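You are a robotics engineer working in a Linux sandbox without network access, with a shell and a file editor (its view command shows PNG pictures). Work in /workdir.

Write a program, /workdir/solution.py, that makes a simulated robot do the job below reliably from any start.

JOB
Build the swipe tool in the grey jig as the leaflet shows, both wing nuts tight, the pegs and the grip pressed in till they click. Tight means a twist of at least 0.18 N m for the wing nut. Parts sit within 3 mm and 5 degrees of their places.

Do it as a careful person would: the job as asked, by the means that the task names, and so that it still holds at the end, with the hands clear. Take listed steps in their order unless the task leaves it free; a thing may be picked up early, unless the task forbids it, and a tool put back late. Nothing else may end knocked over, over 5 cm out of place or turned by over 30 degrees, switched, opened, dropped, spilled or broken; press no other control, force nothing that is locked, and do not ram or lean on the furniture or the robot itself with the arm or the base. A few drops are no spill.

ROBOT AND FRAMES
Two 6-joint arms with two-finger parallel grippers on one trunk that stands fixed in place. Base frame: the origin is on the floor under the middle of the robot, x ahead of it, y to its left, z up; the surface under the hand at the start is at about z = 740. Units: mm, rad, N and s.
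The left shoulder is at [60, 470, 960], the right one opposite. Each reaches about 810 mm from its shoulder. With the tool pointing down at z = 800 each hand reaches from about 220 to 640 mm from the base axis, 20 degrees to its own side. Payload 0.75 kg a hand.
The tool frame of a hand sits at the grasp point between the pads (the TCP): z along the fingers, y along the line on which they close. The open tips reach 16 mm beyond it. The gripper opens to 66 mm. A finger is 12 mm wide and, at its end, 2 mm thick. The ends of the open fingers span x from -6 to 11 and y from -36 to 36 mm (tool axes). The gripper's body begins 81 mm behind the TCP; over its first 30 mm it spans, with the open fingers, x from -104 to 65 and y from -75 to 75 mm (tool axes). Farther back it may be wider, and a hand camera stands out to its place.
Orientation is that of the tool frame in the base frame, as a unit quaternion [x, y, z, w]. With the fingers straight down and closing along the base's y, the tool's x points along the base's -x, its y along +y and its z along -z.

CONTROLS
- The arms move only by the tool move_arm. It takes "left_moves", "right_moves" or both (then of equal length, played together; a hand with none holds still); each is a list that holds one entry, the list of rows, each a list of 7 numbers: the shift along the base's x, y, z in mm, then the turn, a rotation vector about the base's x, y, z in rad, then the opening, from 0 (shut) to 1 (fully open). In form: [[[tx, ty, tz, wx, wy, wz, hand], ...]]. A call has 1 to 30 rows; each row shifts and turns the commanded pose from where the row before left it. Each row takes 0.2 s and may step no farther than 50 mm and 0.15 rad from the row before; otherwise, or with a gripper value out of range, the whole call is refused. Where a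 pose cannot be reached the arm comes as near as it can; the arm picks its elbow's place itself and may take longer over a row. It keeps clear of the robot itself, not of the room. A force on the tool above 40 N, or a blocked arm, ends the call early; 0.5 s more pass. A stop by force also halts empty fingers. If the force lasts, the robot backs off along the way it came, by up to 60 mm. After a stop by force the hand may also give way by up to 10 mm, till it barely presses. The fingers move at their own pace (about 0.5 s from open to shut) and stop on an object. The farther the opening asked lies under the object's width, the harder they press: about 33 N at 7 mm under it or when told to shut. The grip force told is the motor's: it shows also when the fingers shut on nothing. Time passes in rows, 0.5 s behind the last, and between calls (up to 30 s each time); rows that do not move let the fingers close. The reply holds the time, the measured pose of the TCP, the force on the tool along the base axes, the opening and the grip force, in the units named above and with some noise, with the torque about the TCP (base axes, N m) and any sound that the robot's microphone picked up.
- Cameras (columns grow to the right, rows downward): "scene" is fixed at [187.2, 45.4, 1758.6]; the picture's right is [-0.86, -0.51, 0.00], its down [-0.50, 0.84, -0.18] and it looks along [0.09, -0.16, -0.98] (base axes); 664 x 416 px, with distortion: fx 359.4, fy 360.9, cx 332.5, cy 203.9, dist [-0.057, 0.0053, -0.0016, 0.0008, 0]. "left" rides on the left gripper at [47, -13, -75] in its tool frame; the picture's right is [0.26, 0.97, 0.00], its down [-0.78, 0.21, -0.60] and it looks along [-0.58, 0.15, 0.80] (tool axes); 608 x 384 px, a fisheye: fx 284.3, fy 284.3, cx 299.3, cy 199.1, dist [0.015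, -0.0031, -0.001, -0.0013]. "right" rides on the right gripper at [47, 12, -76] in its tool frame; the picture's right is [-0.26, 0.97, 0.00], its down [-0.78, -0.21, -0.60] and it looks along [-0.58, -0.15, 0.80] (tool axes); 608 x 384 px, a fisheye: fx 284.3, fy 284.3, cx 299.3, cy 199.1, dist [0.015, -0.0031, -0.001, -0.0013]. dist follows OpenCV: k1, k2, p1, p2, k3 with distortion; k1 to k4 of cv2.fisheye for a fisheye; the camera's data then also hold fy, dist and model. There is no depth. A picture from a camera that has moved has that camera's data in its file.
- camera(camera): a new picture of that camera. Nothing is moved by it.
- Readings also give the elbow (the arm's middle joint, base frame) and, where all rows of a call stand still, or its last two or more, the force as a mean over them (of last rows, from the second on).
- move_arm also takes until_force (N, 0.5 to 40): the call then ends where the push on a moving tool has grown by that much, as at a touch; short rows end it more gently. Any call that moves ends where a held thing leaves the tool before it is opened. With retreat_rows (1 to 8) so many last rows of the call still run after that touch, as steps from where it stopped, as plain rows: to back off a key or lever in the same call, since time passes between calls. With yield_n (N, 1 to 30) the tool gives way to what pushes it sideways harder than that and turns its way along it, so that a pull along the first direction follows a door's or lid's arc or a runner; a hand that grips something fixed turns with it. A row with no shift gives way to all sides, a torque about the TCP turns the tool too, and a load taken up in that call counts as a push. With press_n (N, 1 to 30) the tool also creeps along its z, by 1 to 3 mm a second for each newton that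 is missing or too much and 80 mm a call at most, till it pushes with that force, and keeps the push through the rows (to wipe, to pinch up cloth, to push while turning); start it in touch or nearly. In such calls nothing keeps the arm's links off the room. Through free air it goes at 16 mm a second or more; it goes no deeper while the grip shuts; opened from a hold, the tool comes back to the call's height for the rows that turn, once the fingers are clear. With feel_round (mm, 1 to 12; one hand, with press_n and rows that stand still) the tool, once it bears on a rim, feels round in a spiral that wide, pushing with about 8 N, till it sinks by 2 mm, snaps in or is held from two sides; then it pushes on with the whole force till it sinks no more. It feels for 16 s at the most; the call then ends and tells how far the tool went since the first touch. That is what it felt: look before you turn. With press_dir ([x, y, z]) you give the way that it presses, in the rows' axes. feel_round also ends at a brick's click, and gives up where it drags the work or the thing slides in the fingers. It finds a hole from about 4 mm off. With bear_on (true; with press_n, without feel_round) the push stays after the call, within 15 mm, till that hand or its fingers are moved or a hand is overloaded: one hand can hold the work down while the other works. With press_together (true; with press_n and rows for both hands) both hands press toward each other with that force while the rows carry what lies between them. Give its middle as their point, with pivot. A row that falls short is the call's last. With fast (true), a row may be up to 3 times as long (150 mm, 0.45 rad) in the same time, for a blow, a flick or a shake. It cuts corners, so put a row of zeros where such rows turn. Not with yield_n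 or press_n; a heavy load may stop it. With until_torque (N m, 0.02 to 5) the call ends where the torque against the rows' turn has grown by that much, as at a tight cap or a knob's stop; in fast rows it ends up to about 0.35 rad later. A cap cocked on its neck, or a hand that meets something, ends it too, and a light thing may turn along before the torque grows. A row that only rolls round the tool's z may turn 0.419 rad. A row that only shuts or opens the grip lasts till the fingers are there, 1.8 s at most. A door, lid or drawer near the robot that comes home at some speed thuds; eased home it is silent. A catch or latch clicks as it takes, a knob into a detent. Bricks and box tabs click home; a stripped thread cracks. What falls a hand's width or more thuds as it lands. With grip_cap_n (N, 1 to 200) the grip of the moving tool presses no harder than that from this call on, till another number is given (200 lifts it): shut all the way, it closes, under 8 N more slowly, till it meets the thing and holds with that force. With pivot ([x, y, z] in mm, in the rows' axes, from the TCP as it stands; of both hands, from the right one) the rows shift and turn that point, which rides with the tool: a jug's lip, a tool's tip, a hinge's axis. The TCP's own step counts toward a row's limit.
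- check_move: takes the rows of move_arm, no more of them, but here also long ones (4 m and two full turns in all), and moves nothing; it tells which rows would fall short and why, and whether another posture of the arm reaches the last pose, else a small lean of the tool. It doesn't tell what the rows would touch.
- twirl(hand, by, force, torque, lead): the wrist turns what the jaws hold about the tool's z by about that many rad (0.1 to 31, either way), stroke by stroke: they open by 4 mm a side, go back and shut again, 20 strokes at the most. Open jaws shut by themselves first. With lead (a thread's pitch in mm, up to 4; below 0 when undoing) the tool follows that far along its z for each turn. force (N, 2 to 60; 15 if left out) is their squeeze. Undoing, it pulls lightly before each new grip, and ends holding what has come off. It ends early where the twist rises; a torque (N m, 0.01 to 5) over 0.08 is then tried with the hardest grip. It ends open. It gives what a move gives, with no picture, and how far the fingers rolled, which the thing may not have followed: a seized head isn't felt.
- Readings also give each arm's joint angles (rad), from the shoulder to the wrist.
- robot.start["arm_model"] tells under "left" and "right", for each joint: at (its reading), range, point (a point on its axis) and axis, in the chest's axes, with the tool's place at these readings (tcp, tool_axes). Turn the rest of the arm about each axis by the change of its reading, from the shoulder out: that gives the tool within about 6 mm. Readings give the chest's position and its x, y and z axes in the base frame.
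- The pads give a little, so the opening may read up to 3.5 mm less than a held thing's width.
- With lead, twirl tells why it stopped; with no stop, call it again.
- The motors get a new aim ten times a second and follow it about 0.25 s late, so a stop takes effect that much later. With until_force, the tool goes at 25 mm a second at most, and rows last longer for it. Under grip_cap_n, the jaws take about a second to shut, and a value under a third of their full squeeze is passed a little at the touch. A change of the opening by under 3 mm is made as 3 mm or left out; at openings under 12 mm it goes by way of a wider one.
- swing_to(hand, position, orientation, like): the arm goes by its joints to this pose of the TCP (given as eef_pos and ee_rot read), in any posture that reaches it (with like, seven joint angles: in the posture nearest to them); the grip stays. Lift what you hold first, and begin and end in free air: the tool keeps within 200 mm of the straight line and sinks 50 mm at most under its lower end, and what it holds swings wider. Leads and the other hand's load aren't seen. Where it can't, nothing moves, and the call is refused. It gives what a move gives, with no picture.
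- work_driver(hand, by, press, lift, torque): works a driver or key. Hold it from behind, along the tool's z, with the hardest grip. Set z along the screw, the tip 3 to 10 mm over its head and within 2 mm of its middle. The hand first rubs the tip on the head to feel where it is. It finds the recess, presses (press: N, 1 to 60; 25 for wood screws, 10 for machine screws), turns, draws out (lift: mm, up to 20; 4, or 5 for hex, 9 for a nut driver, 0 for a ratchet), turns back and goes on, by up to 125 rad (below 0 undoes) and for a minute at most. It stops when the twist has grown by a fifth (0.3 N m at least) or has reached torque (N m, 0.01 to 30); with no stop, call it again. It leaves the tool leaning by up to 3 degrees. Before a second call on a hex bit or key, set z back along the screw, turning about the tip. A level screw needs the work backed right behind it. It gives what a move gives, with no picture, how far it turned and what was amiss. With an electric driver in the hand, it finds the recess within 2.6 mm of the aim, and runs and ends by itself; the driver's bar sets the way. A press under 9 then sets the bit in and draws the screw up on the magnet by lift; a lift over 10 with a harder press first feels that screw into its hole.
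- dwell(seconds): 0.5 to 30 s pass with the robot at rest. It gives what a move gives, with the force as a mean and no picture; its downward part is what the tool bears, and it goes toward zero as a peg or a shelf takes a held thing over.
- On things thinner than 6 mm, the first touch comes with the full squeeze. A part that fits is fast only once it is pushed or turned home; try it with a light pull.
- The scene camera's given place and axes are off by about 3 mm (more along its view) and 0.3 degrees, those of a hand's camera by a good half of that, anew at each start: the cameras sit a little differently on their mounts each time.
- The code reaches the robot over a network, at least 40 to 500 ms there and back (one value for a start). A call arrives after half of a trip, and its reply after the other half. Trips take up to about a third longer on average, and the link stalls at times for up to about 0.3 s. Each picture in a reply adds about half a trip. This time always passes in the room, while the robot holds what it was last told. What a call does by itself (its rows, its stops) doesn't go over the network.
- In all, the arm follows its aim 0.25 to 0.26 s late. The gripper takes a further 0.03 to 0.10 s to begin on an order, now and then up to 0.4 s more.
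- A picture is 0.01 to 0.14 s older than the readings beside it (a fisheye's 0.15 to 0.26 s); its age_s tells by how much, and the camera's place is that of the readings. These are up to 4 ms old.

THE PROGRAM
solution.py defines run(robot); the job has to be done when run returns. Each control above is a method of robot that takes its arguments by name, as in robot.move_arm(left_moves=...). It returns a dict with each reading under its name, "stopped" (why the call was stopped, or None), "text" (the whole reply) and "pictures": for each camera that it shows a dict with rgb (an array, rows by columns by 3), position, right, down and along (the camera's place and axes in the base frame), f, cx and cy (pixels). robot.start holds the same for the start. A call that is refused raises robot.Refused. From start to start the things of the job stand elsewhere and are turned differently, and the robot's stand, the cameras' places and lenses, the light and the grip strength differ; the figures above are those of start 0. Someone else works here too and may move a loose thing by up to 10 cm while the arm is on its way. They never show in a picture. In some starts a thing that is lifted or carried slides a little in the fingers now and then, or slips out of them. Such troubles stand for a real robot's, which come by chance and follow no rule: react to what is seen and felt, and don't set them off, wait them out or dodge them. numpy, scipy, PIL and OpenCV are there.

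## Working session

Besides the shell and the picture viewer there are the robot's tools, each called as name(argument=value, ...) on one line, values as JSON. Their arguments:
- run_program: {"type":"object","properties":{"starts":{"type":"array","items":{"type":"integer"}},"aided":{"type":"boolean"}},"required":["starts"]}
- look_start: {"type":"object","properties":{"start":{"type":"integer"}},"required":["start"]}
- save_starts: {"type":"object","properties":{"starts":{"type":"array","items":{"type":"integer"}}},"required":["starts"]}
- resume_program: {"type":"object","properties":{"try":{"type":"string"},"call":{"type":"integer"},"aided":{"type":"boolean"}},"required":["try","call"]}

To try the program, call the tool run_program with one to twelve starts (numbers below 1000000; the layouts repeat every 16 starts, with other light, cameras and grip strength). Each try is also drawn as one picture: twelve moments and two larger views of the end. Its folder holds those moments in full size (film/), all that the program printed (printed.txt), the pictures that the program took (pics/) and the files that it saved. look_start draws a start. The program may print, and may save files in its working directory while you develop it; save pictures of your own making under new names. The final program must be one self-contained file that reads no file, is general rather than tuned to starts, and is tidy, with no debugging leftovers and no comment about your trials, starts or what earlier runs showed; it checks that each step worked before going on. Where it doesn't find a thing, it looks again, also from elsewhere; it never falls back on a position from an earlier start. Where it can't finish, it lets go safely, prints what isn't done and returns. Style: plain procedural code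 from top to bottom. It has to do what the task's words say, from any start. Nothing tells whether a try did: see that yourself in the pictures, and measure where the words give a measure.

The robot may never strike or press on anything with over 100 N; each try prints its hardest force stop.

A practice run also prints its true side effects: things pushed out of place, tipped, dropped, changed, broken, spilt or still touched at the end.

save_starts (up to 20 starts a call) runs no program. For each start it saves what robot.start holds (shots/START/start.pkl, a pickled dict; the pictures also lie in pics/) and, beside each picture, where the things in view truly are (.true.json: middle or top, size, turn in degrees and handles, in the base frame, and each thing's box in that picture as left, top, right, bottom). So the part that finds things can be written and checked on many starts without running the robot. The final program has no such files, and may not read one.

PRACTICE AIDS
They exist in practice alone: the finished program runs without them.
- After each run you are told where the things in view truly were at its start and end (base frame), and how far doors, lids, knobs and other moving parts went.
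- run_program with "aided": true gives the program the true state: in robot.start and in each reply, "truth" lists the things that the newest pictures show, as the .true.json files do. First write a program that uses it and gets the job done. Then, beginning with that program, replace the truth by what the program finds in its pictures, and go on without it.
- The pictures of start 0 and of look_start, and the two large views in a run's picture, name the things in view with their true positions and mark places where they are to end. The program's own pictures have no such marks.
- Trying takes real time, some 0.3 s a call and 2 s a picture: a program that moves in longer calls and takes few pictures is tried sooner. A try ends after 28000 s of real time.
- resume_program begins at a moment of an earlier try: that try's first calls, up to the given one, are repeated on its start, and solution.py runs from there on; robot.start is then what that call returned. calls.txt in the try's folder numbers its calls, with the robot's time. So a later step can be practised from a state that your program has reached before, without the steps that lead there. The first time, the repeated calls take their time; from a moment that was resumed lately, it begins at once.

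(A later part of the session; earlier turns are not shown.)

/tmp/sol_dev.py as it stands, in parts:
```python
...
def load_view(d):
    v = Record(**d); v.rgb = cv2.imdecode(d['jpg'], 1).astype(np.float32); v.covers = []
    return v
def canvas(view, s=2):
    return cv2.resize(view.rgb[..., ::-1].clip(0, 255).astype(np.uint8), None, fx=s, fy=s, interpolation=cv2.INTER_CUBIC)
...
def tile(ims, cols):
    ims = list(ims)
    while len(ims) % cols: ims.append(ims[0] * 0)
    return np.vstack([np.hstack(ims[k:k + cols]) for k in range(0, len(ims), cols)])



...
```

```bash
cd /workdir/dev; cat src/40_calib.py src/45_find.py src/50_move.py exp/common.py dbg.py build.py lib.py
```

```text
# ---------------------------------------------------------------- calibration on the jig

LOCAL_RANGE = 1.0
LOCAL_SPREAD = np.array([0.3, 0.4, 0.5, 0.8, 0.8, 0.8]) * 1e-3
JIG_STATES, PADDLE_STATES = np.arange(48, 52), np.arange(52, 55)


def start_calibration():
    """State: per arm joint offsets, camera mount, local offsets and footing; the jig; the paddle."""
    arm = np.r_[0.03, 0.03, 0.04, 0.06, 0.06, 0.06, [1.5] * 3, [0.004] * 3, LOCAL_SPREAD, 4, 4, 3,
                0.007, 0.007, 0.001]
    world.state = np.zeros(55)
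    world.covariance = np.diag(np.r_[arm, arm, 100, 100, 0.1, 1.0, 0.3, 0.3, 0.003] ** 2)


def jig_pose():
    x, y, z, yaw = world.state[JIG_STATES]
    return pose(rot(yaw * Z), (x, y, z))


def paddle_pose():
    x, y, yaw = world.state[PADDLE_STATES]
    return jig_pose() @ pose(rot(yaw * Z), (x, y, 0))


def lens_in_hand(arm):
    return arm.mount @ small(world.state[arm.states[6:12]])


def aim_view(view):
    """Sets the view's true pose from the calibration; returns its twist per state."""
    arm = view.arm
    nominal, twists = chain(arm, view.reading + offsets(arm, view.reading))
    view.tool, twists = footing(arm) @ nominal, adjoint(footing(arm)) @ twists
    view.pose = view.tool @ lens_in_hand(arm)
    view.covers = covers(view)
    derivative = np.zeros((6, 55))
    derivative[:, arm.states] = np.c_[twists, adjoint(view.pose), twists, adjoint(shift(*arm.shoulder))]
    return derivative


def sighting(view, shape):
    """Expected pose of the jig or paddle, and its own-frame twist per state as the camera sees it."""
    derivative = -aim_view(view)
    T = jig_pose() if shape is JIG else paddle_pose()
    derivative[:, JIG_STATES] = adjoint(pose(position=jig_pose()[:3, 3]))[:, [0, 1, 2, 5]]
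    if shape is PADDLE:
        derivative[:, PADDLE_STATES] = adjoint(T)[:, [0, 1, 5]]
    return T, adjoint(inv(T)) @ derivative


def absorb(view, shape, found):
    """Iterated Kalman update from a fit of the jig or paddle; far-off fits are dropped."""
    seen, before, P = inv(view.pose) @ found.pose, world.state.copy(), world.covariance
    noise = np.linalg.inv(found.information + 1e-6 * np.eye(6)) + np.diag([0.1] * 3 + [5e-4] * 3) ** 2
    for _ in range(3):
        T, H = sighting(view, shape)
        miss = gap(inv(T) @ view.pose @ seen, np.eye(4)) + H @ (world.state - before)
        surprise = np.linalg.inv(H @ P @ H.T + noise)
        world.state = before + P @ H.T @ surprise @ miss
    accepted = miss @ surprise @ miss < 40
    view.log.append((found.count, round(found.share, 2), round(miss @ surprise @ miss, 1)))  # DBG
    if accepted:
        P = P - P @ H.T @ surprise @ H @ P
        world.covariance = (P + P.T) / 2
    else:
        world.state = before
    aim_view(view)
    return accepted


def calibrate(view):
    """Lets the paddle and jig in a view refine the calibration; tells whether they were seen."""
    arm, P = view.arm, world.covariance
    local = arm.states[12:18]
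    fade = np.exp(-(np.linalg.norm(view.reading - arm.last_look) + 0.01) / LOCAL_RANGE)
    world.state[local] *= fade
    P[local] *= fade
    P[:, local] *= fade
    P[local, local] += (1 - fade ** 2) * LOCAL_SPREAD ** 2
    P[PADDLE_STATES, PADDLE_STATES] += np.array([0.03, 0.03, 3e-4]) ** 2
    arm.last_look, used = view.reading, False
    for shape in (PADDLE, JIG):
        T, H = sighting(view, shape)
        found = fit([view], shape, T, H @ world.covariance @ H.T + np.diag([0.5] * 3 + [0.003] * 3) ** 2, 20)
        if found.count > 25 and found.share > 0.5:
            used |= absorb(view, shape, found)
    return used


def make_view(arm, picture):
    view = Record(arm=arm, rgb=picture["rgb"].astype(np.float32), width=arm.width,
                  focal=np.array([picture["f"], picture["fy"]]), centre=np.array([picture["cx"], picture["cy"]]),
                  lens=np.r_[picture["dist"][::-1], 1],
                  reading=nominal_angles(arm, camera_pose(picture) @ inv(arm.mount)))
    view.log = []  # DBG
    aim_view(view)
    return view


def look(arm):
    view = make_view(arm, world.robot.camera(camera=arm.name)["pictures"][arm.name])
    arm.reading = view.reading
    view.calibrated = world.jig_found and calibrate(view)
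    keep(view)  # DBG
    return view
# ---------------------------------------------------------------- finding the jig

def plan_view(view, height, low, high, scale):
    """The view as seen from above on a level plane: colours, and where they are valid."""
    x, y = np.meshgrid(np.arange(low[0], high[0], scale), np.arange(low[1], high[1], scale))
    points = np.stack([x, y, 0 * x + height], -1)
    uv = pixels(view, points)
    free = sample(free_pixels(view).astype(np.float32), uv) > 0.5
    return sample(view.rgb, uv), in_frame(view, uv) & free


def free_pixels(view):
    """Mask of the pixels that the hand's own fingers leave free."""
    mask = np.ones(view.rgb.shape[:2], np.uint8)
    for shape, T, _ in finger_covers(view):
        for solid in shape.solids:
            dense = np.vstack([solid + (np.roll(solid, k, 0) - solid) * s
                               for k in range(1, len(solid)) for s in (0, 0.25, 0.5)])
            cv2.fillConvexPoly(mask, cv2.convexHull(pixels(view, apply(T, dense)).round().astype(np.int32)), 0)
    return cv2.erode(mask, np.ones((7, 7), np.uint8)) > 0


def balanced(colours, valid):
    """Colours relative to the white of the table top."""
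    level = colours[valid].sum(1)
    return colours / np.median(colours[valid][level > np.percentile(level, 70)], 0)


def stencil(solids, yaw, half, scale):
    image = np.zeros((2 * half + 1,) * 2, np.float32)
    for solid in solids:
        corners = (solid @ turn(Z, yaw).T)[:, :2] / scale + half
        cv2.fillConvexPoly(image, cv2.convexHull(corners.round().astype(np.int32)), 1)
    return image


def spot_jig(view):
    """Looks for the wooden T on its grey plate anywhere in a view, and calibrates on it."""
    low, scale = np.array([150, -500]), 4
    colours, valid = plan_view(view, TABLE + 18, low, (850, 500), scale)
    if valid.sum() < 500:
        return False
    r, g, b = np.moveaxis(balanced(colours, valid), -1, 0)
    warmth = (r - b) / (r + b + 0.05)
    wood = np.clip((warmth - 0.1) / 0.1, 0, 1) * valid
    grey = np.clip((0.8 - g) / 0.1, 0, 1) * np.clip((g - 0.2) / 0.1, 0, 1) * (valid - wood)
    guesses = []
    for yaw in range(0, 360, 6):
        paddle, plate = stencil(PADDLE.solids[:2], yaw, 52, scale), stencil(JIG.solids[:1], yaw, 52, scale)
        plate = (plate - paddle).clip(0)
        merit = cv2.filter2D((wood - grey).astype(np.float32), -1, paddle / paddle.sum() - plate / plate.sum(),
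                             borderType=cv2.BORDER_CONSTANT)
        guesses.append((merit.max(), yaw, *(low + scale * np.array(cv2.minMaxLoc(merit)[3]))))
    view.covers = finger_covers(view)
    fits = [fit([view], PADDLE, pose(turn(Z, yaw), (x, y, TABLE + 20)), np.diag([12] * 3 + [0.08] * 3) ** 2, 20)
            for _, yaw, x, y in sorted(guesses)[-3:]]
    fits = [fit([view], PADDLE, found.pose, np.diag([2] * 3 + [0.02] * 3) ** 2, 20) for found in fits]
    found = max(fits, key=lambda found: found.count * found.share)
    view.log.append((sorted(guesses)[-1], found.count, found.share))  # DBG
    if found.count < 90 or found.share < 0.75:
        return False
    if not world.jig_found:
        world.state[JIG_STATES] = *found.pose[:2, 3], TABLE + 20, np.radians(bearing(found.pose[:, 0]))
    used = absorb(view, PADDLE, found)
    world.jig_found |= used
    return used
# ---------------------------------------------------------------- getting about

def gaze(arm, point, R, distance):
    """Tool pose of orientation R whose camera has the point in the free part of its picture."""
    lens = lens_in_hand(arm)
    return pose(R, point - R @ apply(lens, distance * unit(np.array([0, -0.3, 1]))))


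def travel(arm, T, tolerance=None):
    arm.aim = arm.reading
    drive(arm, sweep(arm, true_angles(arm), angles_for(arm, T)), rest=2)
    if tolerance:
        settle(arm, T, tolerance)


def park(arm):
    travel(arm, pose(facing(0), (330, arm.side * 450, 980)))


def outward(arm, point):
    return bearing(point - arm.shoulder)
def begin(robot):
    world.robot, world.jig_found = robot, False
    start_calibration()
    world.arms = [make_arm(n, i, robot.start) for i, n in enumerate(('left', 'right'))]
    return world.arms
def truth(name, r=None):
    r = r or getattr(world, 'reply', None) or world.robot.start
    return [t for t in r.get('truth', []) if t['name'] == name]
def calibrate_arm(arm):
    centre = np.array([430., 0, 760])
    for k, (yaw, lean, roll, d) in enumerate([(0, 15, 0, 290), (25, 15, 0, 230), (-40, 25, 0, 200), (-90, 10, 20, 180), (-150, -30, 0, 180), (150, -25, -10, 170), (80, 10, -25, 170), (10, 45, 0, 160), (0, 0, 0, 150), (-20, 25, 25, 150)]):
        if world.jig_found: centre = apply(jig_pose(), (-45, 0, 0))
        T = gaze(arm, centre, facing(outward(arm, centre) + yaw, lean, roll), d)
        while slack(angles_for(arm, T)) < 0:
            T[:2, 3] += 10 * unit(arm.shoulder - T[:3, 3])[:2]
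            if T[0, 3] < 200: break
        else:
            travel(arm, T)
            if k < 2:
                f, world.jig_found = world.jig_found, False
                v = look(arm); world.jig_found = f; spot_jig(v); VIEWS.pop(); keep(v)
            else: v = look(arm)
            print(arm.name, k, [np.round(np.hstack(l), 2).tolist() for l in v.log], gap(T, tool(arm))[:3])
import pickle, time, json, base64, zlib
np.set_printoptions(precision=2, suppress=True, linewidth=200)
TRACE, VIEWS = [], []
def trace(arm, rows, reply):
    TRACE.append(dict(arm=arm.name, rows=rows, command=arm.command.copy(), aim=arm.aim.copy(), way=arm.way.copy(), droop=arm.droop.copy(), play=arm.play.copy(),
                      reading=arm.reading.copy(), tool=tool(arm), reply={k: v for k, v in reply.items() if k != 'pictures'}))
def keep(view):
    d = {k: v for k, v in vars(view).items() if k not in ('arm', 'rgb', 'covers')}
    d.update(name=view.arm.name, jpg=cv2.imencode('.png', view.rgb.astype(np.uint8))[1], paddle=paddle_pose(), call=len(TRACE), tag=getattr(world, 'tag', ''))
    view.index = len(VIEWS)
    VIEWS.append(d)
def dump():
    st = dict(state=world.state, covariance=world.covariance, arms=[vars(a) for a in world.arms])
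    pickle.dump(dict(trace=TRACE, views=VIEWS, **st), open('log.pkl', 'wb'))
def load_view(d):
    v = Record(**d); v.rgb = cv2.imdecode(d['jpg'], 1).astype(np.float32); v.covers = []
    return v
def canvas(view, s=2):
    return cv2.resize(view.rgb[..., ::-1].clip(0, 255).astype(np.uint8), None, fx=s, fy=s, interpolation=cv2.INTER_CUBIC)
def dots(im, uv, s=2, col=(0, 255, 0), r=10):
    for p in (uv + .5) * s - .5:
        if np.abs(p).max() < 9000: cv2.circle(im, (int(round(p[0] * 16)), int(round(p[1] * 16))), r, col, -1, cv2.LINE_AA, 4)
    return im
def overlay(view, items, s=2, im=None):
    im = canvas(view, s) if im is None else im
    for k, (shape, T) in enumerate(items):
        dots(im, edge_geometry(view, T, visible_edges(view, shape, T))[0], s, [(0, 255, 0), (255, 0, 255), (255, 255, 0), (0, 0, 255)][k % 4])
    return im
def crop(im, view, point, s, half):
    c = ((pixels(view, np.array(point, float)) + .5) * s).astype(int)
    return cv2.getRectSubPix(im, (2 * half, 2 * half), (float(c[0]) - .5, float(c[1]) - .5))
def tile(ims, cols):
    ims = list(ims)
    while len(ims) % cols: ims.append(ims[0] * 0)
    return np.vstack([np.hstack(ims[k:k + cols]) for k in range(0, len(ims), cols)])
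import sys,glob,os,re
def source(exp=None,final=False,upto='99'):
    d=os.path.dirname(os.path.abspath(__file__))
    parts=[open(f).read().strip('\n') for f in sorted(glob.glob(d+'/src/*.py')) if os.path.basename(f)[:2]<=upto]
    if not final: parts.insert(2,open(d+'/dbg.py').read())
    if exp: parts.append(open(d+'/exp/common.py').read());parts.append(open(d+'/exp/'+exp+'.py').read())
    s='\n\n\n'.join(parts)+'\n'
    if final: s=''.join(l for l in s.splitlines(True) if '# DBG' not in l)
    return s
if __name__=='__main__':
    a=sys.argv[1] if len(sys.argv)>1 else None
    s=source(None,True) if a=='final' else source(a)
    compile(s,'solution.py','exec');open('/workdir/solution.py','w').write(s);print(len(s.splitlines()),'lines')
import sys;sys.path.insert(0,'/workdir/dev')
import build
open('/tmp/sol_dev.py','w').write(build.source())
exec(compile(open('/tmp/sol_dev.py').read(),'/tmp/sol_dev.py','exec'))
```

View /workdir/start0/pics/000_scene.png

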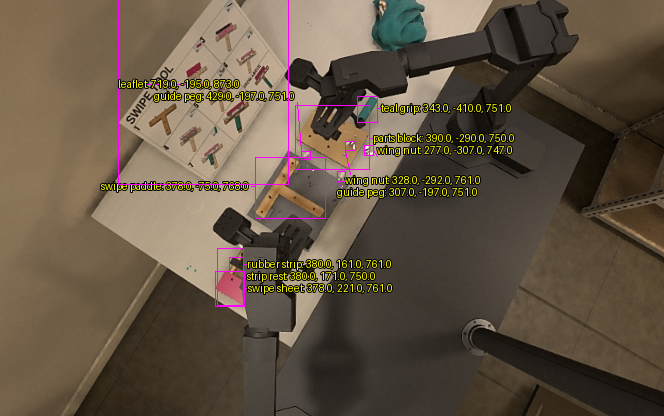

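```bash
cd /workdir; ls; ls runs; ls start0/pics shots/3 shots/3/pics; cat dev/exp/e7.py; cat shots/3/pics/*scene*.true.json | python3 -c "
import json,sys
d=json.load(sys.stdin)
for t in d['things']: print(t)
"
```

```text
dev
pics
runs
shots
solution.py
start0
002_start0
003_start0
004_start15
004_start3
005_start0
006_start0
007_start0
shots/3:
pics
start.pkl

shots/3/pics:
000_left.json
000_left.png
000_left.true.json
000_right.json
000_right.png
000_right.true.json
000_scene.json
000_scene.png
000_scene.true.json

start0/pics:
000_left.json
000_left.png
000_right.json
000_right.png
000_scene.json
000_scene.png
def run(robot):
    np.set_printoptions(precision=1)
    def show(tag, r): print(tag, r['time_s'], np.array(r['right_eef_pos']), np.array(r['right_ee_rot']) * 2e3, np.array(r['right_joint angles'])[[0, 1, 3, 4, 5, 6]] * 1e3)
    def mv(rows): return robot.move_arm(right_moves=[[list(map(float, r)) + [1.] for r in rows]])
    z = [0] * 6
    show('a', mv([[4, 10, -20, 0, 0, 0]] * 10 + [z] * 3))
    for k in range(4): show('zero', mv([z]))
    for k in range(2): show('dwell', robot.dwell(seconds=.5))
    for step in ([0, 0, -2, 0, 0, 0], [0, 0, -2, 0, .004, 0], [0, 0, 20, 0, 0, 0], [0, 0, -20, 0, 0, 0]):
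        show(str(step), mv([step]))
        for k in range(2): show('  dwell', robot.dwell(seconds=.5))
        for k in range(2): show('  zero', mv([z]))
    for rest in (0, 1, 3):
        for k in range(5):
            show(f'rep{rest}', mv([[0, 0, 12, 0, 0, 0]] * 2 + [z] + [[0, 0, -8, 0, 0, 0]] * 3 + [z] * rest))
    for k in range(8): show('one', mv([[0, 0, -1, 0, 0, 0]]))
    for k in range(8): show('rest', mv([[0, 0, -1, 0, 0, 0], z, z]))
{'name': 'swipe sheet', 'centre': [483.0, 240.0, 761.0], 'size': [130.0, 56.0, 2.0], 'yaw': 4.0, 'tilt': 0, 'foot_top_z': [760.0, 762.0], 'box': [157, 258, 224, 312]}
{'name': 'rubber strip', 'centre': [488.0, 180.0, 761.0], 'size': [130.0, 20.0, 3.0], 'yaw': 4.0, 'tilt': 0, 'foot_top_z': [760.0, 763.0], 'box': [177, 241, 221, 266]}
{'name': 'clamp bar', 'centre': [492.0, 127.0, 763.0], 'size': [130.0, 22.0, 6.0], 'yaw': 4.0, 'tilt': 0, 'foot_top_z': [760.0, 766.0], 'box': [189, 218, 219, 243]}
{'name': 'wing nut', 'centre': [322.0, -236.0, 747.0], 'size': [32.0, 14.0, 18.0], 'yaw': -84.0, 'tilt': 90, 'foot_top_z': [740.0, 754.0], 'box': [373, 137, 384, 151]}
{'name': 'wing nut', 'centre': [425.0, -373.0, 747.0], 'size': [32.0, 14.0, 18.0], 'yaw': -155.0, 'tilt': 90, 'foot_top_z': [740.0, 754.0], 'box': [363, 68, 378, 78]}
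{'name': 'guide peg', 'centre': [597.0, -205.0, 747.0], 'size': [14.0, 14.0, 32.0], 'yaw': -14.0, 'tilt': 90, 'foot_top_z': [740.0, 754.0], 'box': [262, 86, 273, 98]}
{'name': 'guide peg', 'centre': [296.0, -293.0, 747.0], 'size': [14.0, 14.0, 32.0], 'yaw': -52.0, 'tilt': 90, 'foot_top_z': [740.0, 754.0], 'box': [398, 121, 404, 136]}
{'name': 'teal grip', 'centre': [293.0, -75.0, 751.0], 'size': [26.0, 96.0, 22.0], 'yaw': 165.0, 'tilt': 0, 'foot_top_z': [740.0, 761.0], 'box': [330, 190, 370, 227]}
{'name': 'swipe paddle', 'centre': [428.0, -25.0, 768.0], 'size': [190.0, 165.0, 33.0], 'yaw': -90.0, 'tilt': 0, 'foot_top_z': [752.0, 785.0], 'box': [243, 139, 320, 219]}
{'name': 'strip rest', 'centre': [487.0, 190.0, 750.0], 'size': [164.0, 120.0, 20.0], 'yaw': -86.0, 'tilt': 0, 'foot_top_z': [740.0, 760.0], 'box': [160, 217, 226, 314]}
{'name': 'parts block', 'centre': [440.0, -240.0, 750.0], 'size': [124.0, 180.0, 21.0], 'yaw': -90.0, 'tilt': 0, 'foot_top_z': [740.0, 761.0], 'box': [286, 74, 382, 157]}
{'name': 'leaflet', 'centre': [704.0, 46.0, 873.0], 'size': [420.0, 193.0, 265.0], 'yaw': -87.0, 'tilt': 0, 'foot_top_z': [740.0, 1005.0], 'box': [12, -3, 252, 260]}
```

```bash
cd /workdir; python3 - <<'E'
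import json,glob
for s in range(16):
    d=json.load(open(f'shots/{s}/pics/000_scene.true.json'))['things']
    print(s, '; '.join(f"{t['name'].split()[-1]} {t['centre'][0]:.0f},{t['centre'][1]:.0f},{t['centre'][2]:.0f} y{t['yaw']:.0f} t{t['tilt']}" for t in d))
E
rm -f /tmp/m.png; cd dev; python3 - <<'E'
exec(open('/workdir/dev/lib.py').read())
vs,tr,J=pickle.load(open('views_004_start3.pkl','rb'))
print(len(vs), type(vs[0]))
ims=[]
for v in vs:
    v=load_view(v) if isinstance(v,dict) else v
    ims.append(cv2.resize(canvas(v,1),None,fx=.5,fy=.5,interpolation=cv2.INTER_AREA))
cv2.imwrite('/tmp/m.png',tile(ims[-30:],6))
E
```

```text
0 sheet 378,221,761 y2 t0; strip 380,161,761 y2 t0; bar 383,108,763 y2 t0; nut 328,-292,761 y-179 t90; nut 277,-307,747 y-32 t90; peg 307,-197,751 y-95 t111; peg 429,-197,751 y-105 t110; grip 343,-410,751 y0 t0; block 390,-290,750 y-90 t0; paddle 378,-75,768 y-90 t0; rest 380,171,750 y-88 t0; leaflet 719,-195,873 y-90 t0
1 sheet 386,344,761 y4 t0; strip 390,284,761 y4 t0; bar 393,231,763 y4 t0; nut 588,-126,747 y88 t90; nut 334,-65,761 y-140 t90; peg 470,-172,747 y-7 t90; peg 444,-266,747 y3 t90; grip 574,-204,751 y112 t0; block 368,-133,750 y-106 t0; rest 389,294,750 y-86 t0; paddle 428,75,768 y-90 t0; leaflet 696,192,873 y-91 t0
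2 sheet 479,206,761 y-4 t0; strip 475,146,761 y-4 t0; bar 471,93,763 y-4 t0; nut 397,-281,747 y126 t90; nut 426,-366,747 y-127 t90; peg 468,-418,747 y151 t90; peg 688,-291,747 y89 t90; grip 618,-224,750 y-87 t34; rest 475,156,750 y-94 t0; block 588,-302,750 y-87 t0; paddle 528,-75,768 y-90 t0
3 sheet 483,240,761 y4 t0; strip 488,180,761 y4 t0; bar 492,127,763 y4 t0; nut 322,-236,747 y-84 t90; nut 425,-373,747 y-155 t90; peg 597,-205,747 y-14 t90; peg 296,-293,747 y-52 t90; grip 293,-75,751 y165 t0; paddle 428,-25,768 y-90 t0; rest 487,190,750 y-86 t0; block 440,-240,750 y-90 t0; leaflet 704,46,873 y-87 t0
4 sheet 473,213,761 y-11 t0; strip 461,154,761 y-11 t0; bar 451,102,763 y-11 t0; nut 596,-378,747 y159 t90; nut 349,-184,747 y88 t90; peg 617,-266,747 y-73 t90; peg 627,-308,747 y-156 t90; grip 339,-362,751 y162 t0; rest 463,164,750 y-101 t0; paddle 478,-75,768 y-90 t0; block 490,-290,750 y-90 t0
5 sheet 473,172,761 y2 t0; strip 476,112,761 y2 t0; bar 478,59,763 y2 t0; nut 554,-380,747 y-149 t90; nut 452,-255,747 y-117 t90; peg 567,-54,747 y54 t90; peg 572,-416,747 y33 t90; grip 587,-228,751 y93 t0; block 440,-340,750 y-90 t0; rest 475,122,750 y-88 t0; paddle 428,-125,768 y-90 t0
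6 sheet 484,358,761 y7 t0; strip 491,298,761 y7 t0; bar 497,246,763 y7 t0; nut 321,210,747 y-87 t90; nut 535,-83,747 y131 t90; peg 293,-92,747 y81 t90; peg 564,-151,747 y79 t90; grip 271,2,751 y-176 t0; block 433,-138,750 y-88 t0; rest 490,308,750 y-83 t0; paddle 427,75,768 y-90 t0; leaflet 729,-6,873 y-85 t0
7 sheet 487,236,761 y0 t0; strip 487,176,761 y0 t0; bar 488,123,763 y0 t0; nut 437,-335,747 y-116 t90; nut 342,-308,751 y114 t57; peg 297,-219,747 y-65 t90; peg 572,-89,747 y180 t90; grip 668,-279,751 y-145 t0; rest 487,186,750 y-90 t0; paddle 428,-25,768 y-90 t0; block 423,-233,750 y-85 t0
8 sheet 331,191,761 y4 t0; strip 336,132,761 y4 t0; bar 340,79,763 y4 t0; nut 297,-138,747 y-91 t90; nut 552,-272,747 y131 t90; peg 526,-394,747 y161 t90; peg 308,-335,747 y30 t90; grip 555,-11,750 y10 t34; rest 335,142,750 y-86 t0; paddle 428,-75,768 y-90 t0; block 439,-298,750 y-94 t0
78 <class 'dict'>Traceback (most recent call last):
  File "<stdin>", line 4, in <module>
  File "<stdin>", line 4, in <genexpr>
KeyError: 'yaw'
```

View /tmp/m.png

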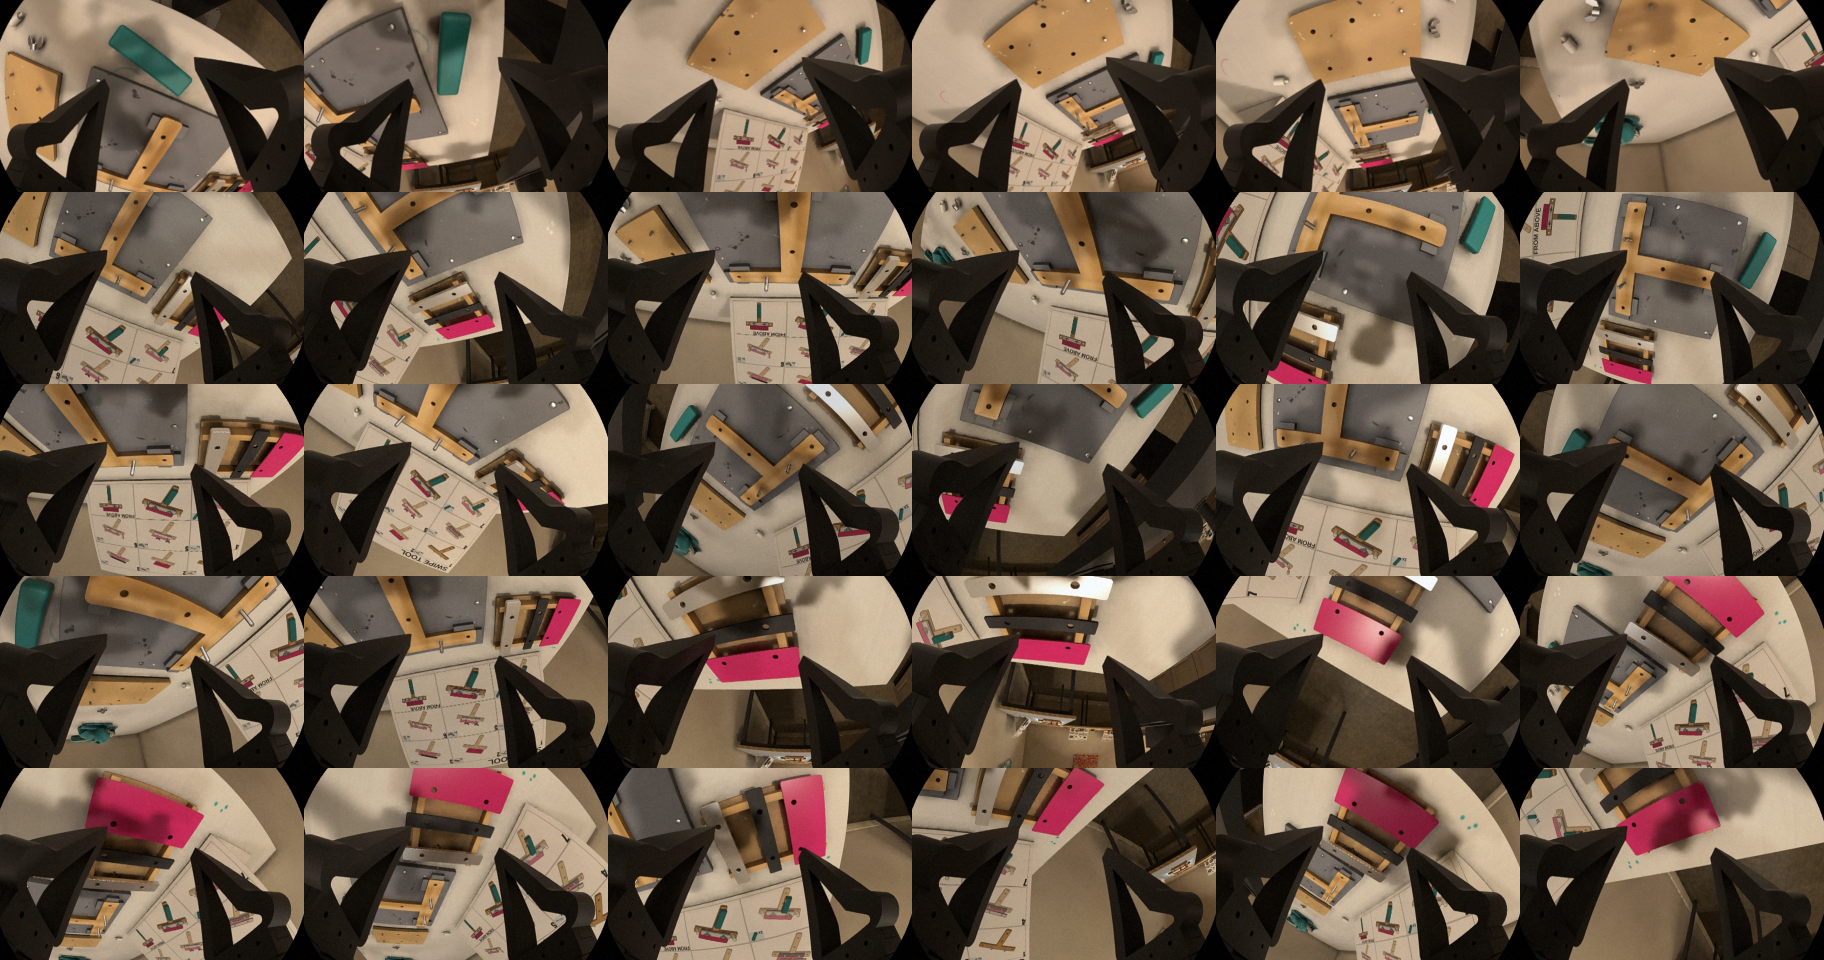

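```bash
cd /workdir; python3 - <<'E'
import json,glob
for s in range(9,16):
    d=json.load(open(f'shots/{s}/pics/000_scene.true.json'))['things']
    print(s, '; '.join(f"{t['name'].split()[-1]} {t['centre'][0]:.0f},{t['centre'][1]:.0f},{t['centre'][2]:.0f} y{t.get('yaw',999):.0f} t{t['tilt']}" for t in d))
E
rm -f /tmp/m.png; cd dev; python3 - <<'E'
exec(open('/workdir/dev/lib.py').read())
vs,tr,J=pickle.load(open('views_004_start3.pkl','rb'))
ims=[]
for v in vs[-30:][2:5]+vs[-30:][17:18]:
    v=load_view(v) if isinstance(v,dict) else v
    ims.append(cv2.resize(canvas(v,1),None,fx=1.4,fy=1.4,interpolation=cv2.INTER_CUBIC))
cv2.imwrite('/tmp/m.png',tile(ims,2))
E
```

```text
Traceback (most recent call last):
  File "<stdin>", line 4, in <module>
  File "<stdin>", line 4, in <genexpr>
KeyError: 'tilt'
```

View /tmp/m.png

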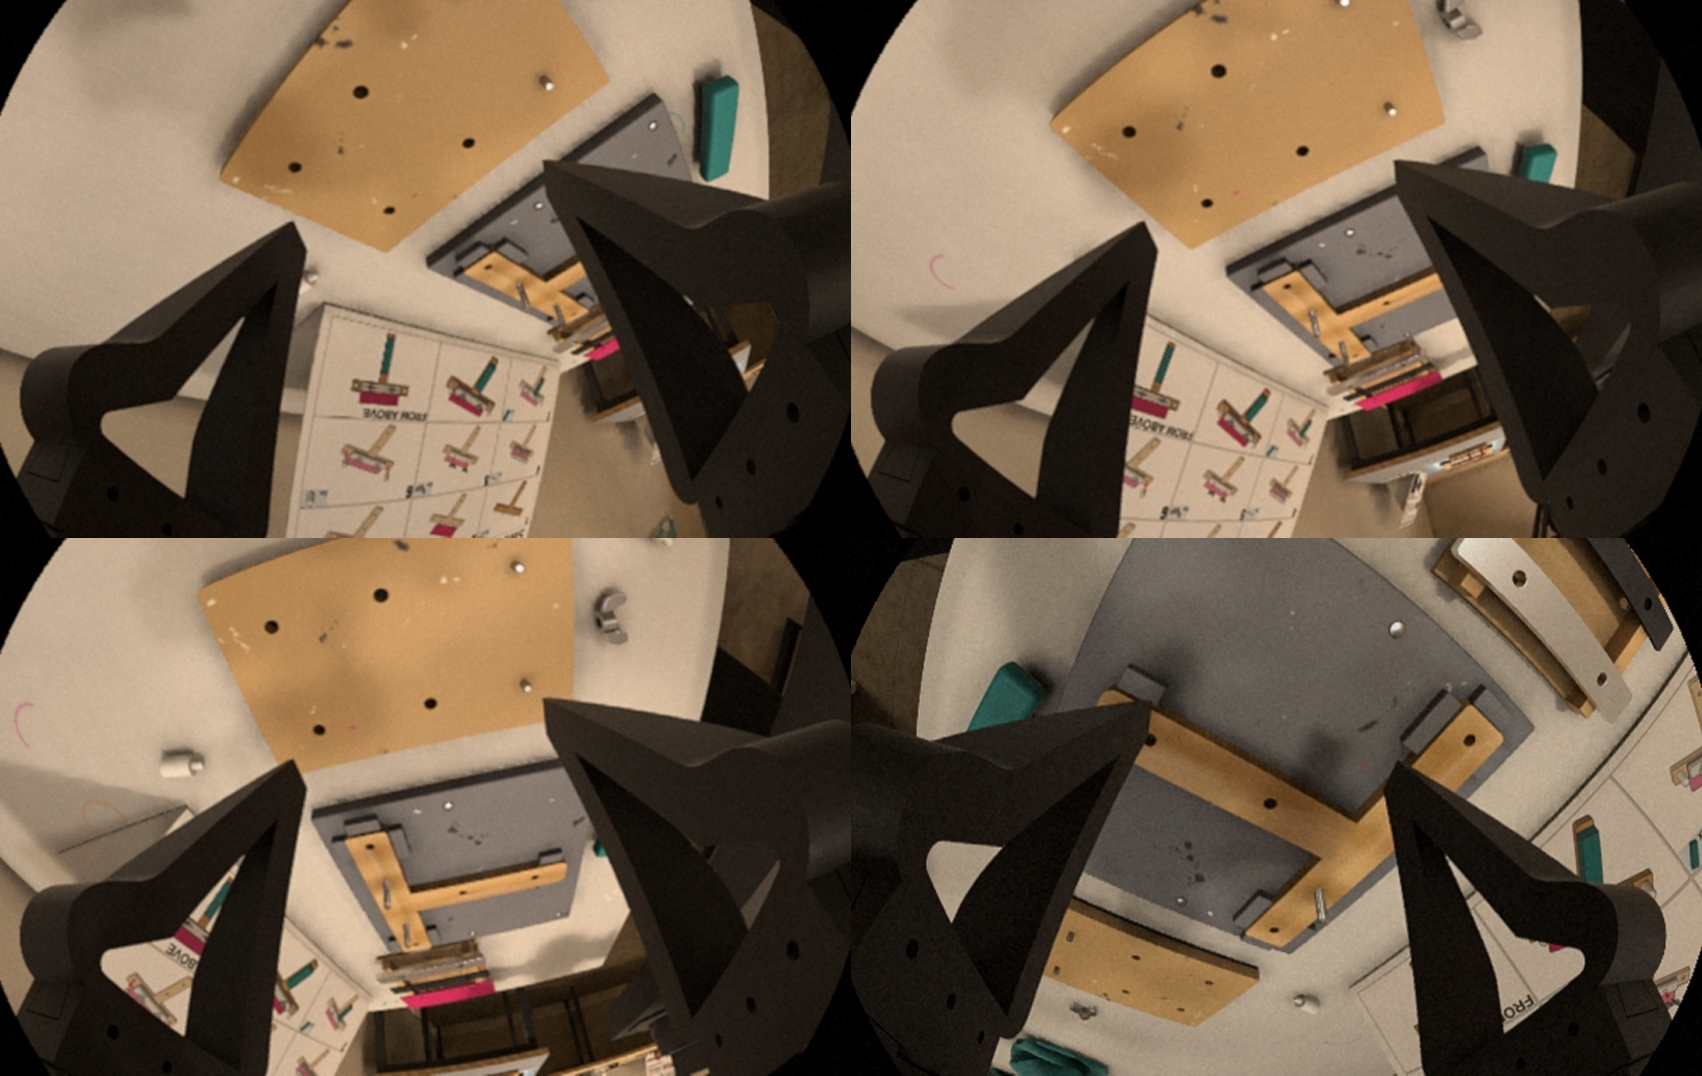

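```bash
cd /workdir; python3 - <<'E'
import json,glob
for s in range(9,16):
    d=json.load(open(f'shots/{s}/pics/000_scene.true.json'))['things']
    print(s, '; '.join(f"{t['name'].split()[-1]} {t['centre'][0]:.0f},{t['centre'][1]:.0f},{t['centre'][2]:.0f} y{t.get('yaw',999):.0f} t{t.get('tilt')}" for t in d))
import pickle
st=pickle.load(open('shots/3/start.pkl','rb'))
print(st.keys()); print(st['arm_model']['right'])
E
cat runs/007_start0/printed.txt | head -70
```

```text
9 sheet 388,251,761 y3 t0; strip 391,191,761 y3 t0; bar 393,138,763 y3 t0; nut 475,-157,746 y-177 t118; nut 395,-368,747 y82 t90; peg 358,-301,747 y-68 t90; peg 302,-218,747 y-67 t90; grip 647,-258,751 y5 t0; block 437,-228,750 y-94 t0; rest 390,201,750 y-87 t0; paddle 428,-25,768 y-90 t0; leaflet 655,94,873 y-85 t0; t-shirt 453,-670,770 y999 tNone
10 sheet 449,306,761 y13 t0; strip 463,248,761 y13 t0; bar 475,197,763 y13 t0; nut 489,-275,747 y-20 t90; nut 424,-119,749 y114 t79; peg 523,-97,747 y-99 t90; peg 605,-61,747 y-159 t90; grip 332,-151,751 y-118 t0; rest 460,258,750 y-77 t0; block 490,-190,750 y-90 t0; paddle 478,25,768 y-90 t0
11 sheet 450,316,761 y14 t0; strip 465,258,761 y14 t0; bar 478,206,763 y14 t0; nut 633,-50,747 y141 t90; nut 335,-67,747 y7 t90; peg 577,-292,747 y63 t90; peg 405,-315,747 y101 t90; grip 445,-299,753 y-2 t5; block 490,-190,750 y-90 t0; rest 462,268,750 y-76 t0; paddle 478,25,768 y-90 t0
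12 sheet 469,300,761 y10 t0; strip 479,241,761 y10 t0; bar 488,188,763 y10 t0; nut 590,-80,748 y-33 t78; nut 517,-124,760 y-25 t118; peg 551,-288,747 y-84 t90; peg 625,-240,747 y-168 t90; grip 372,-295,754 y-17 t5; block 464,-183,750 y-84 t0; rest 477,251,750 y-80 t0; paddle 478,25,768 y-90 t0
13 sheet 462,312,761 y-13 t0; strip 448,253,761 y-13 t0; bar 436,202,763 y-13 t0; nut 356,-85,747 y-115 t90; nut 391,-229,750 y-160 t93; peg 384,-168,747 y-84 t90; peg 339,-202,747 y35 t90; grip 489,-319,751 y100 t0; block 490,-190,750 y-90 t0; rest 450,263,750 y-103 t0; paddle 478,25,768 y-90 t0
14 sheet 444,156,761 y13 t0; strip 458,98,761 y13 t0; bar 470,46,763 y13 t0; nut 556,-306,747 y-170 t90; nut 328,-425,747 y-19 t90; peg 300,-266,747 y18 t90; peg 550,-79,747 y31 t90; grip 390,-497,751 y58 t0; block 440,-340,750 y-90 t0; paddle 428,-125,768 y-90 t0; rest 456,108,750 y-77 t0
15 sheet 408,274,761 y-1 t0; strip 407,214,761 y-1 t0; bar 406,161,763 y-1 t0; nut 505,-312,761 y-144 t90; nut 590,-98,747 y-122 t90; peg 572,-287,747 y-151 t90; peg 559,-214,747 y-9 t90; grip 298,-257,754 y49 t7; rest 407,224,750 y-91 t0; paddle 428,-25,768 y-90 t0; block 416,-259,750 y-88 t0; leaflet 721,36,873 y-90 t0
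dict_keys(['stopped', 'text', 'time_s', 'left_eef_pos', 'left_ee_rot', 'left_wrist_force', 'left_torque', 'left_width', 'left_grip_force', 'left_joint angles', 'left_elbow', 'right_eef_pos', 'right_ee_rot', 'right_wrist_force', 'right_torque', 'right_width', 'right_grip_force', 'right_joint angles', 'right_elbow', 'chest position', 'chest axes', 'pictures', 'arm_model'])
{'at': [0.6154, 0.05358, 0.0, 1.43693, -0.00122, 1.66661, 0.61244], 'range': [[-3.05433, 3.05433], [-1.81514, 1.22173], [0.0, 0.0], [0.03491, 3.10669], [-3.05433, 3.05433], [-1.8326, 2.19911], [-3.05433, 3.05433]], 'point': [[60.0, -470.0, -48.0], [60.0, -470.0, 0.0], [60.0, -470.0, 0.0], [121.7, -426.4, 296.4], [284.5, -311.3, 312.4], [365.8, -253.7, 320.4], [364.6, -254.8, 215.7]], 'axis': [[0.0, 0.0, 1.0], [-0.5773, 0.8165, 0.0], [0.0, 0.0, 0.0], [-0.5773, 0.8165, 0.0], [0.8139, 0.5755, 0.0801], [-0.5773, 0.8166, -0.0011], [-0.0121, -0.01, -0.9999]], 'slides': [False, False, False, False, False, False, False], 'tcp': [363.5, -255.7, 120.7], 'tool_axes': [[-0.9999, -0.002, 0.0113], [-0.0021, 0.9999, -0.0099], [-0.0113, -0.01, -0.9999]]}
a 3.2 [ 376.1 -146.   824.2] [  -4. 2000.  -12.  -14.] [ 798.  538. 1609.    2. 1014.  791.]
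zero 4.1 [ 376.2 -145.8  824.2] [  -4. 2000.  -12.  -14.] [ 798.  538. 1609.    2. 1014.  791.]
zero 5.0 [ 376.4 -145.7  824.2] [  -4. 2000.  -12.  -12.] [ 798.  538. 1607.    2. 1014.  791.]
zero 5.8 [ 376.5 -145.5  824.3] [  -4. 2000.  -10.  -12.] [ 798.  538. 1607.    2. 1014.  791.]
zero 6.7 [ 376.5 -145.5  824.2] [  -4. 2000.  -10.  -12.] [ 798.  538. 1607.    2. 1012.  791.]
dwell 7.9 [ 376.7 -145.3  824.2] [  -4. 2000.  -10.  -12.] [ 798.  539. 1607.    2. 1012.  791.]
dwell 9.0 [ 376.8 -145.2  824.2] [  -4. 2000.  -10.  -12.] [ 798.  539. 1606.    2. 1012.  791.]
[0, 0, -2, 0, 0, 0] 9.9 [ 376.8 -145.2  823.2] [  -4. 2000.  -10.  -12.] [ 798.  541. 1606.    2. 1011.  791.]
  dwell 11.1 [ 377.  -145.   823.1] [  -4. 2000.  -10.  -10.] [ 798.  541. 1606.    2. 1011.  791.]
  dwell 12.2 [ 377.1 -144.9  823.1] [  -4. 2000.  -10.  -10.] [ 798.  543. 1606.    2. 1011.  791.]
  zero 13.1 [ 377.2 -144.8  823.1] [  -4. 2000.  -10.  -10.] [ 798.  543. 1604.    2. 1011.  791.]
  zero 14.0 [ 377.3 -144.8  823. ] [  -4. 2000.  -10.  -10.] [ 798.  543. 1604.    2. 1009.  791.]
[0, 0, -2, 0, 0.004, 0] 14.8 [ 377.4 -143.9  822.9] [  -6. 2000.   -8.  -10.] [ 798.  543. 1604.    3. 1007.  789.]
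  dwell 16.0 [ 377.4 -143.9  822.7] [  -6. 2000.   -8.  -10.] [ 798.  543. 1604.    3. 1007.  789.]
  dwell 17.2 [ 377.5 -143.8  822.6] [  -6. 2000.   -8.  -10.] [ 798.  545. 1604.    5. 1007.  789.]
  zero 18.0 [ 377.5 -143.8  822.6] [  -6. 2000.   -8.  -10.] [ 798.  545. 1604.    5. 1007.  789.]
  zero 18.9 [ 377.7 -143.6  822.5] [  -6. 2000.   -6.  -10.] [ 798.  545. 1604.    5. 1005.  789.]
[0, 0, 20, 0, 0, 0] 19.8 [ 375.1 -146.5  827.5] [  -4. 2000.  -24.  -30.] [ 796.  539. 1592.    5. 1049.  789.]
  dwell 20.9 [ 375.3 -146.5  828.1] [  -4. 2000.  -24.  -28.] [ 796.  539. 1590.    5. 1049.  789.]
  dwell 22.1 [ 375.4 -146.3  828.5] [  -4. 2000.  -22.  -28.] [ 796.  539. 1590.    5. 1049.  789.]
  zero 23.0 [ 375.9 -146.   828.8] [  -4. 2000.  -22.  -28.] [ 796.  538. 1590.    5. 1049.  789.]
  zero 23.9 [ 376.  -145.9  829.1] [  -4. 2000.  -22.  -26.] [ 796.  538. 1590.    5. 1049.  789.]
[0, 0, -20, 0, 0, 0] 24.7 [ 379.7 -142.2  824.4] [  -6. 2000.    0.   -6.] [ 798.  545. 1597.    5. 1005.  789.]
  dwell 25.9 [ 379.3 -142.4  823.1] [  -6. 2000.   -2.   -6.] [ 798.  546. 1597.    5. 1005.  789.]
  dwell 27.1 [ 379.2 -142.5  822.9] [  -6. 2000.   -2.   -6.] [ 798.  546. 1599.    5. 1005.  789.]
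  zero 27.9 [ 379.1 -142.6  822.7] [  -6. 2000.   -2.   -6.] [ 798.  546. 1599.    5. 1005.  789.]
  zero 28.8 [ 379.1 -142.7  822.6] [  -4. 2000.   -4.   -8.] [ 796.  546. 1599.    5. 1004.  789.]
rep0 30.7 [ 379.7 -141.8  824.3] [  -4. 2000.    0.   -6.] [ 796.  545. 1597.    5. 1005.  789.]
rep0 32.5 [ 379.7 -141.7  824.3] [  -4. 2000.    0.   -6.] [ 796.  545. 1597.    5. 1005.  789.]
rep0 34.4 [ 379.3 -142.1  825. ] [  -4. 2000.    0.   -6.] [ 796.  543. 1597.    5. 1007.  789.]
rep0 36.3 [ 379.2 -142.3  825.2] [  -4. 2000.    0.   -6.] [ 796.  541. 1597.    5. 1007.  789.]
rep0 38.2 [ 379.8 -141.8  824.3] [  -4. 2000.    0.   -6.] [ 796.  545. 1595.    5. 1007.  789.]
rep1 40.2 [ 379.5 -142.1  824. ] [  -4. 2000.    0.   -6.] [ 796.  545. 1597.    5. 1005.  789.]
rep1 42.3 [ 379.5 -142.1  824.8] [  -4. 2000.    0.   -6.] [ 796.  543. 1597.    5. 1007.  789.]
rep1 44.4 [ 379.7 -141.9  824.5] [  -4. 2000.    0.   -6.] [ 796.  545. 1595.    5. 1007.  789.]
rep1 46.5 [ 379.2 -142.5  824.2] [  -4. 2000.    0.   -6.] [ 796.  543. 1599.    5. 1004.  789.]
rep1 48.5 [ 379.3 -142.4  824.1] [  -4. 2000.   -2.   -6.] [ 796.  545. 1597.    5. 1007.  789.]
rep3 51.0 [ 379.1 -142.6  823. ] [  -4. 2000.   -2.   -6.] [ 796.  545. 1600.    5. 1004.  789.]
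rep3 53.5 [ 379.7 -141.8  824.4] [  -4. 2000.    0.   -6.] [ 796.  545. 1595.    5. 1007.  789.]
rep3 55.9 [ 379.6 -141.9  824.4] [  -4. 2000.    0.   -6.] [ 796.  545. 1595.    5. 1007.  789.]
rep3 58.4 [ 379.7 -141.8  824. ] [  -4. 2000.    0.   -6.] [ 796.  545. 1595.    5. 1005.  789.]
rep3 60.9 [ 379.6 -141.8  823.7] [  -4. 2000.   -2.   -6.] [ 796.  546. 1595.    5. 1007.  789.]
one 61.8 [ 379.9 -141.6  823.3] [  -4. 2000.    0.   -6.] [ 796.  546. 1595.    5. 1004.  789.]
one 62.6 [ 379.2 -142.2  822.3] [  -4. 2000.    0.   -6.] [ 796.  548. 1599.    7. 1002.  789.]
one 63.5 [ 379.5 -141.9  821.4] [  -4. 2000.    0.   -6.] [ 796.  550. 1599.    7.  998.  789.]
one 64.4 [ 379.2 -142.1  820.5] [  -4. 2000.   -2.   -6.] [ 796.  552. 1599.    7.  998.  789.]
one 65.2 [ 379.5 -141.9  820. ] [  -4. 2000.    0.   -6.] [ 796.  552. 1600.    7.  995.  789.]
one 66.1 [ 379.4 -142.2  818. ] [  -4. 2000.    0.   -6.] [ 796.  555. 1600.    7.  991.  789.]
one 67.0 [ 379.8 -142.   817.4] [  -4. 2000.    0.   -6.] [ 796.  557. 1600.    7.  990.  789.]
one 67.9 [ 379.7 -142.   816.2] [  -4. 2000.    0.   -6.] [ 796.  559. 1600.    7.  986.  789.]
rest 69.1 [ 379.6 -142.   815. ] [  -4. 2000.    0.   -6.] [ 796.  562. 1602.    7.  984.  789.]
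rest 70.4 [ 379.6 -141.9  814.3] [  -4. 2000.    0.   -6.] [ 796.  562. 1602.    7.  983.  789.]
rest 71.7 [ 379.5 -141.9  812.8] [  -4. 2000.    0.   -6.] [ 796.  565. 1602.    7.  979.  789.]
rest 73.0 [ 378.8 -142.8  811.8] [  -4. 2000.   -2.   -6.] [ 796.  565. 1607.    7.  976.  789.]
rest 74.2 [ 378.9 -142.5  811.1] [  -4. 2000.    0.   -6.] [ 796.  567. 1607.    7.  972.  789.]
rest 75.5 [ 378.5 -142.9  808.9] [  -4. 2000.   -4.  -10.] [ 796.  571. 1609.    7.  972.  789.]
rest 76.8 [ 378.7 -142.7  808.6] [  -4. 2000.   -2.   -8.] [ 796.  572. 1609.    7.  969.  789.]
rest 78.0 [ 378.9 -142.5  807.8] [  -4. 2000.   -2.   -8.] [ 796.  574. 1609.    7.  965.  789.]
```

```bash
cd /workdir/dev; cat sub.py; cat ../runs/007_start0/calls.txt | head -5; cat ../runs/006_start0/calls.txt | sed -n 1,12p | cut -c1-200
rm -f /tmp/m.png; python3 - <<'E'
exec(open('/workdir/dev/lib.py').read())
vs,tr,J=pickle.load(open('views_004_start3.pkl','rb'))
ims=[]
for v in [vs[-30:][k] for k in (20,22,25,26)]:
    v=load_view(v) if isinstance(v,dict) else v
    ims.append(cv2.resize(canvas(v,1),None,fx=1.4,fy=1.4,interpolation=cv2.INTER_CUBIC))
cv2.imwrite('/tmp/m.png',tile(ims,2))
E
```

```text
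def sub(f,*pairs):
    f=f if f.startswith('/') else '/workdir/dev/'+f
    s=open(f).read()
    for a,b in pairs:
        assert a in s,(f,a)
        s=s.replace(a,b)
    open(f,'w').write(s)
1 3.2 s move_arm
2 4.1 s move_arm
3 5.0 s move_arm
4 5.8 s move_arm
5 6.7 s move_arm
1 5.4 s move_arm
2 8.1 s move_arm
3 8.2 s camera
4 10.8 s move_arm
5 11.0 s camera
6 15.7 s move_arm
7 15.9 s camera
8 19.5 s move_arm
9 19.6 s camera
10 22.6 s move_arm
11 22.8 s camera
12 29.6 s move_arm
```

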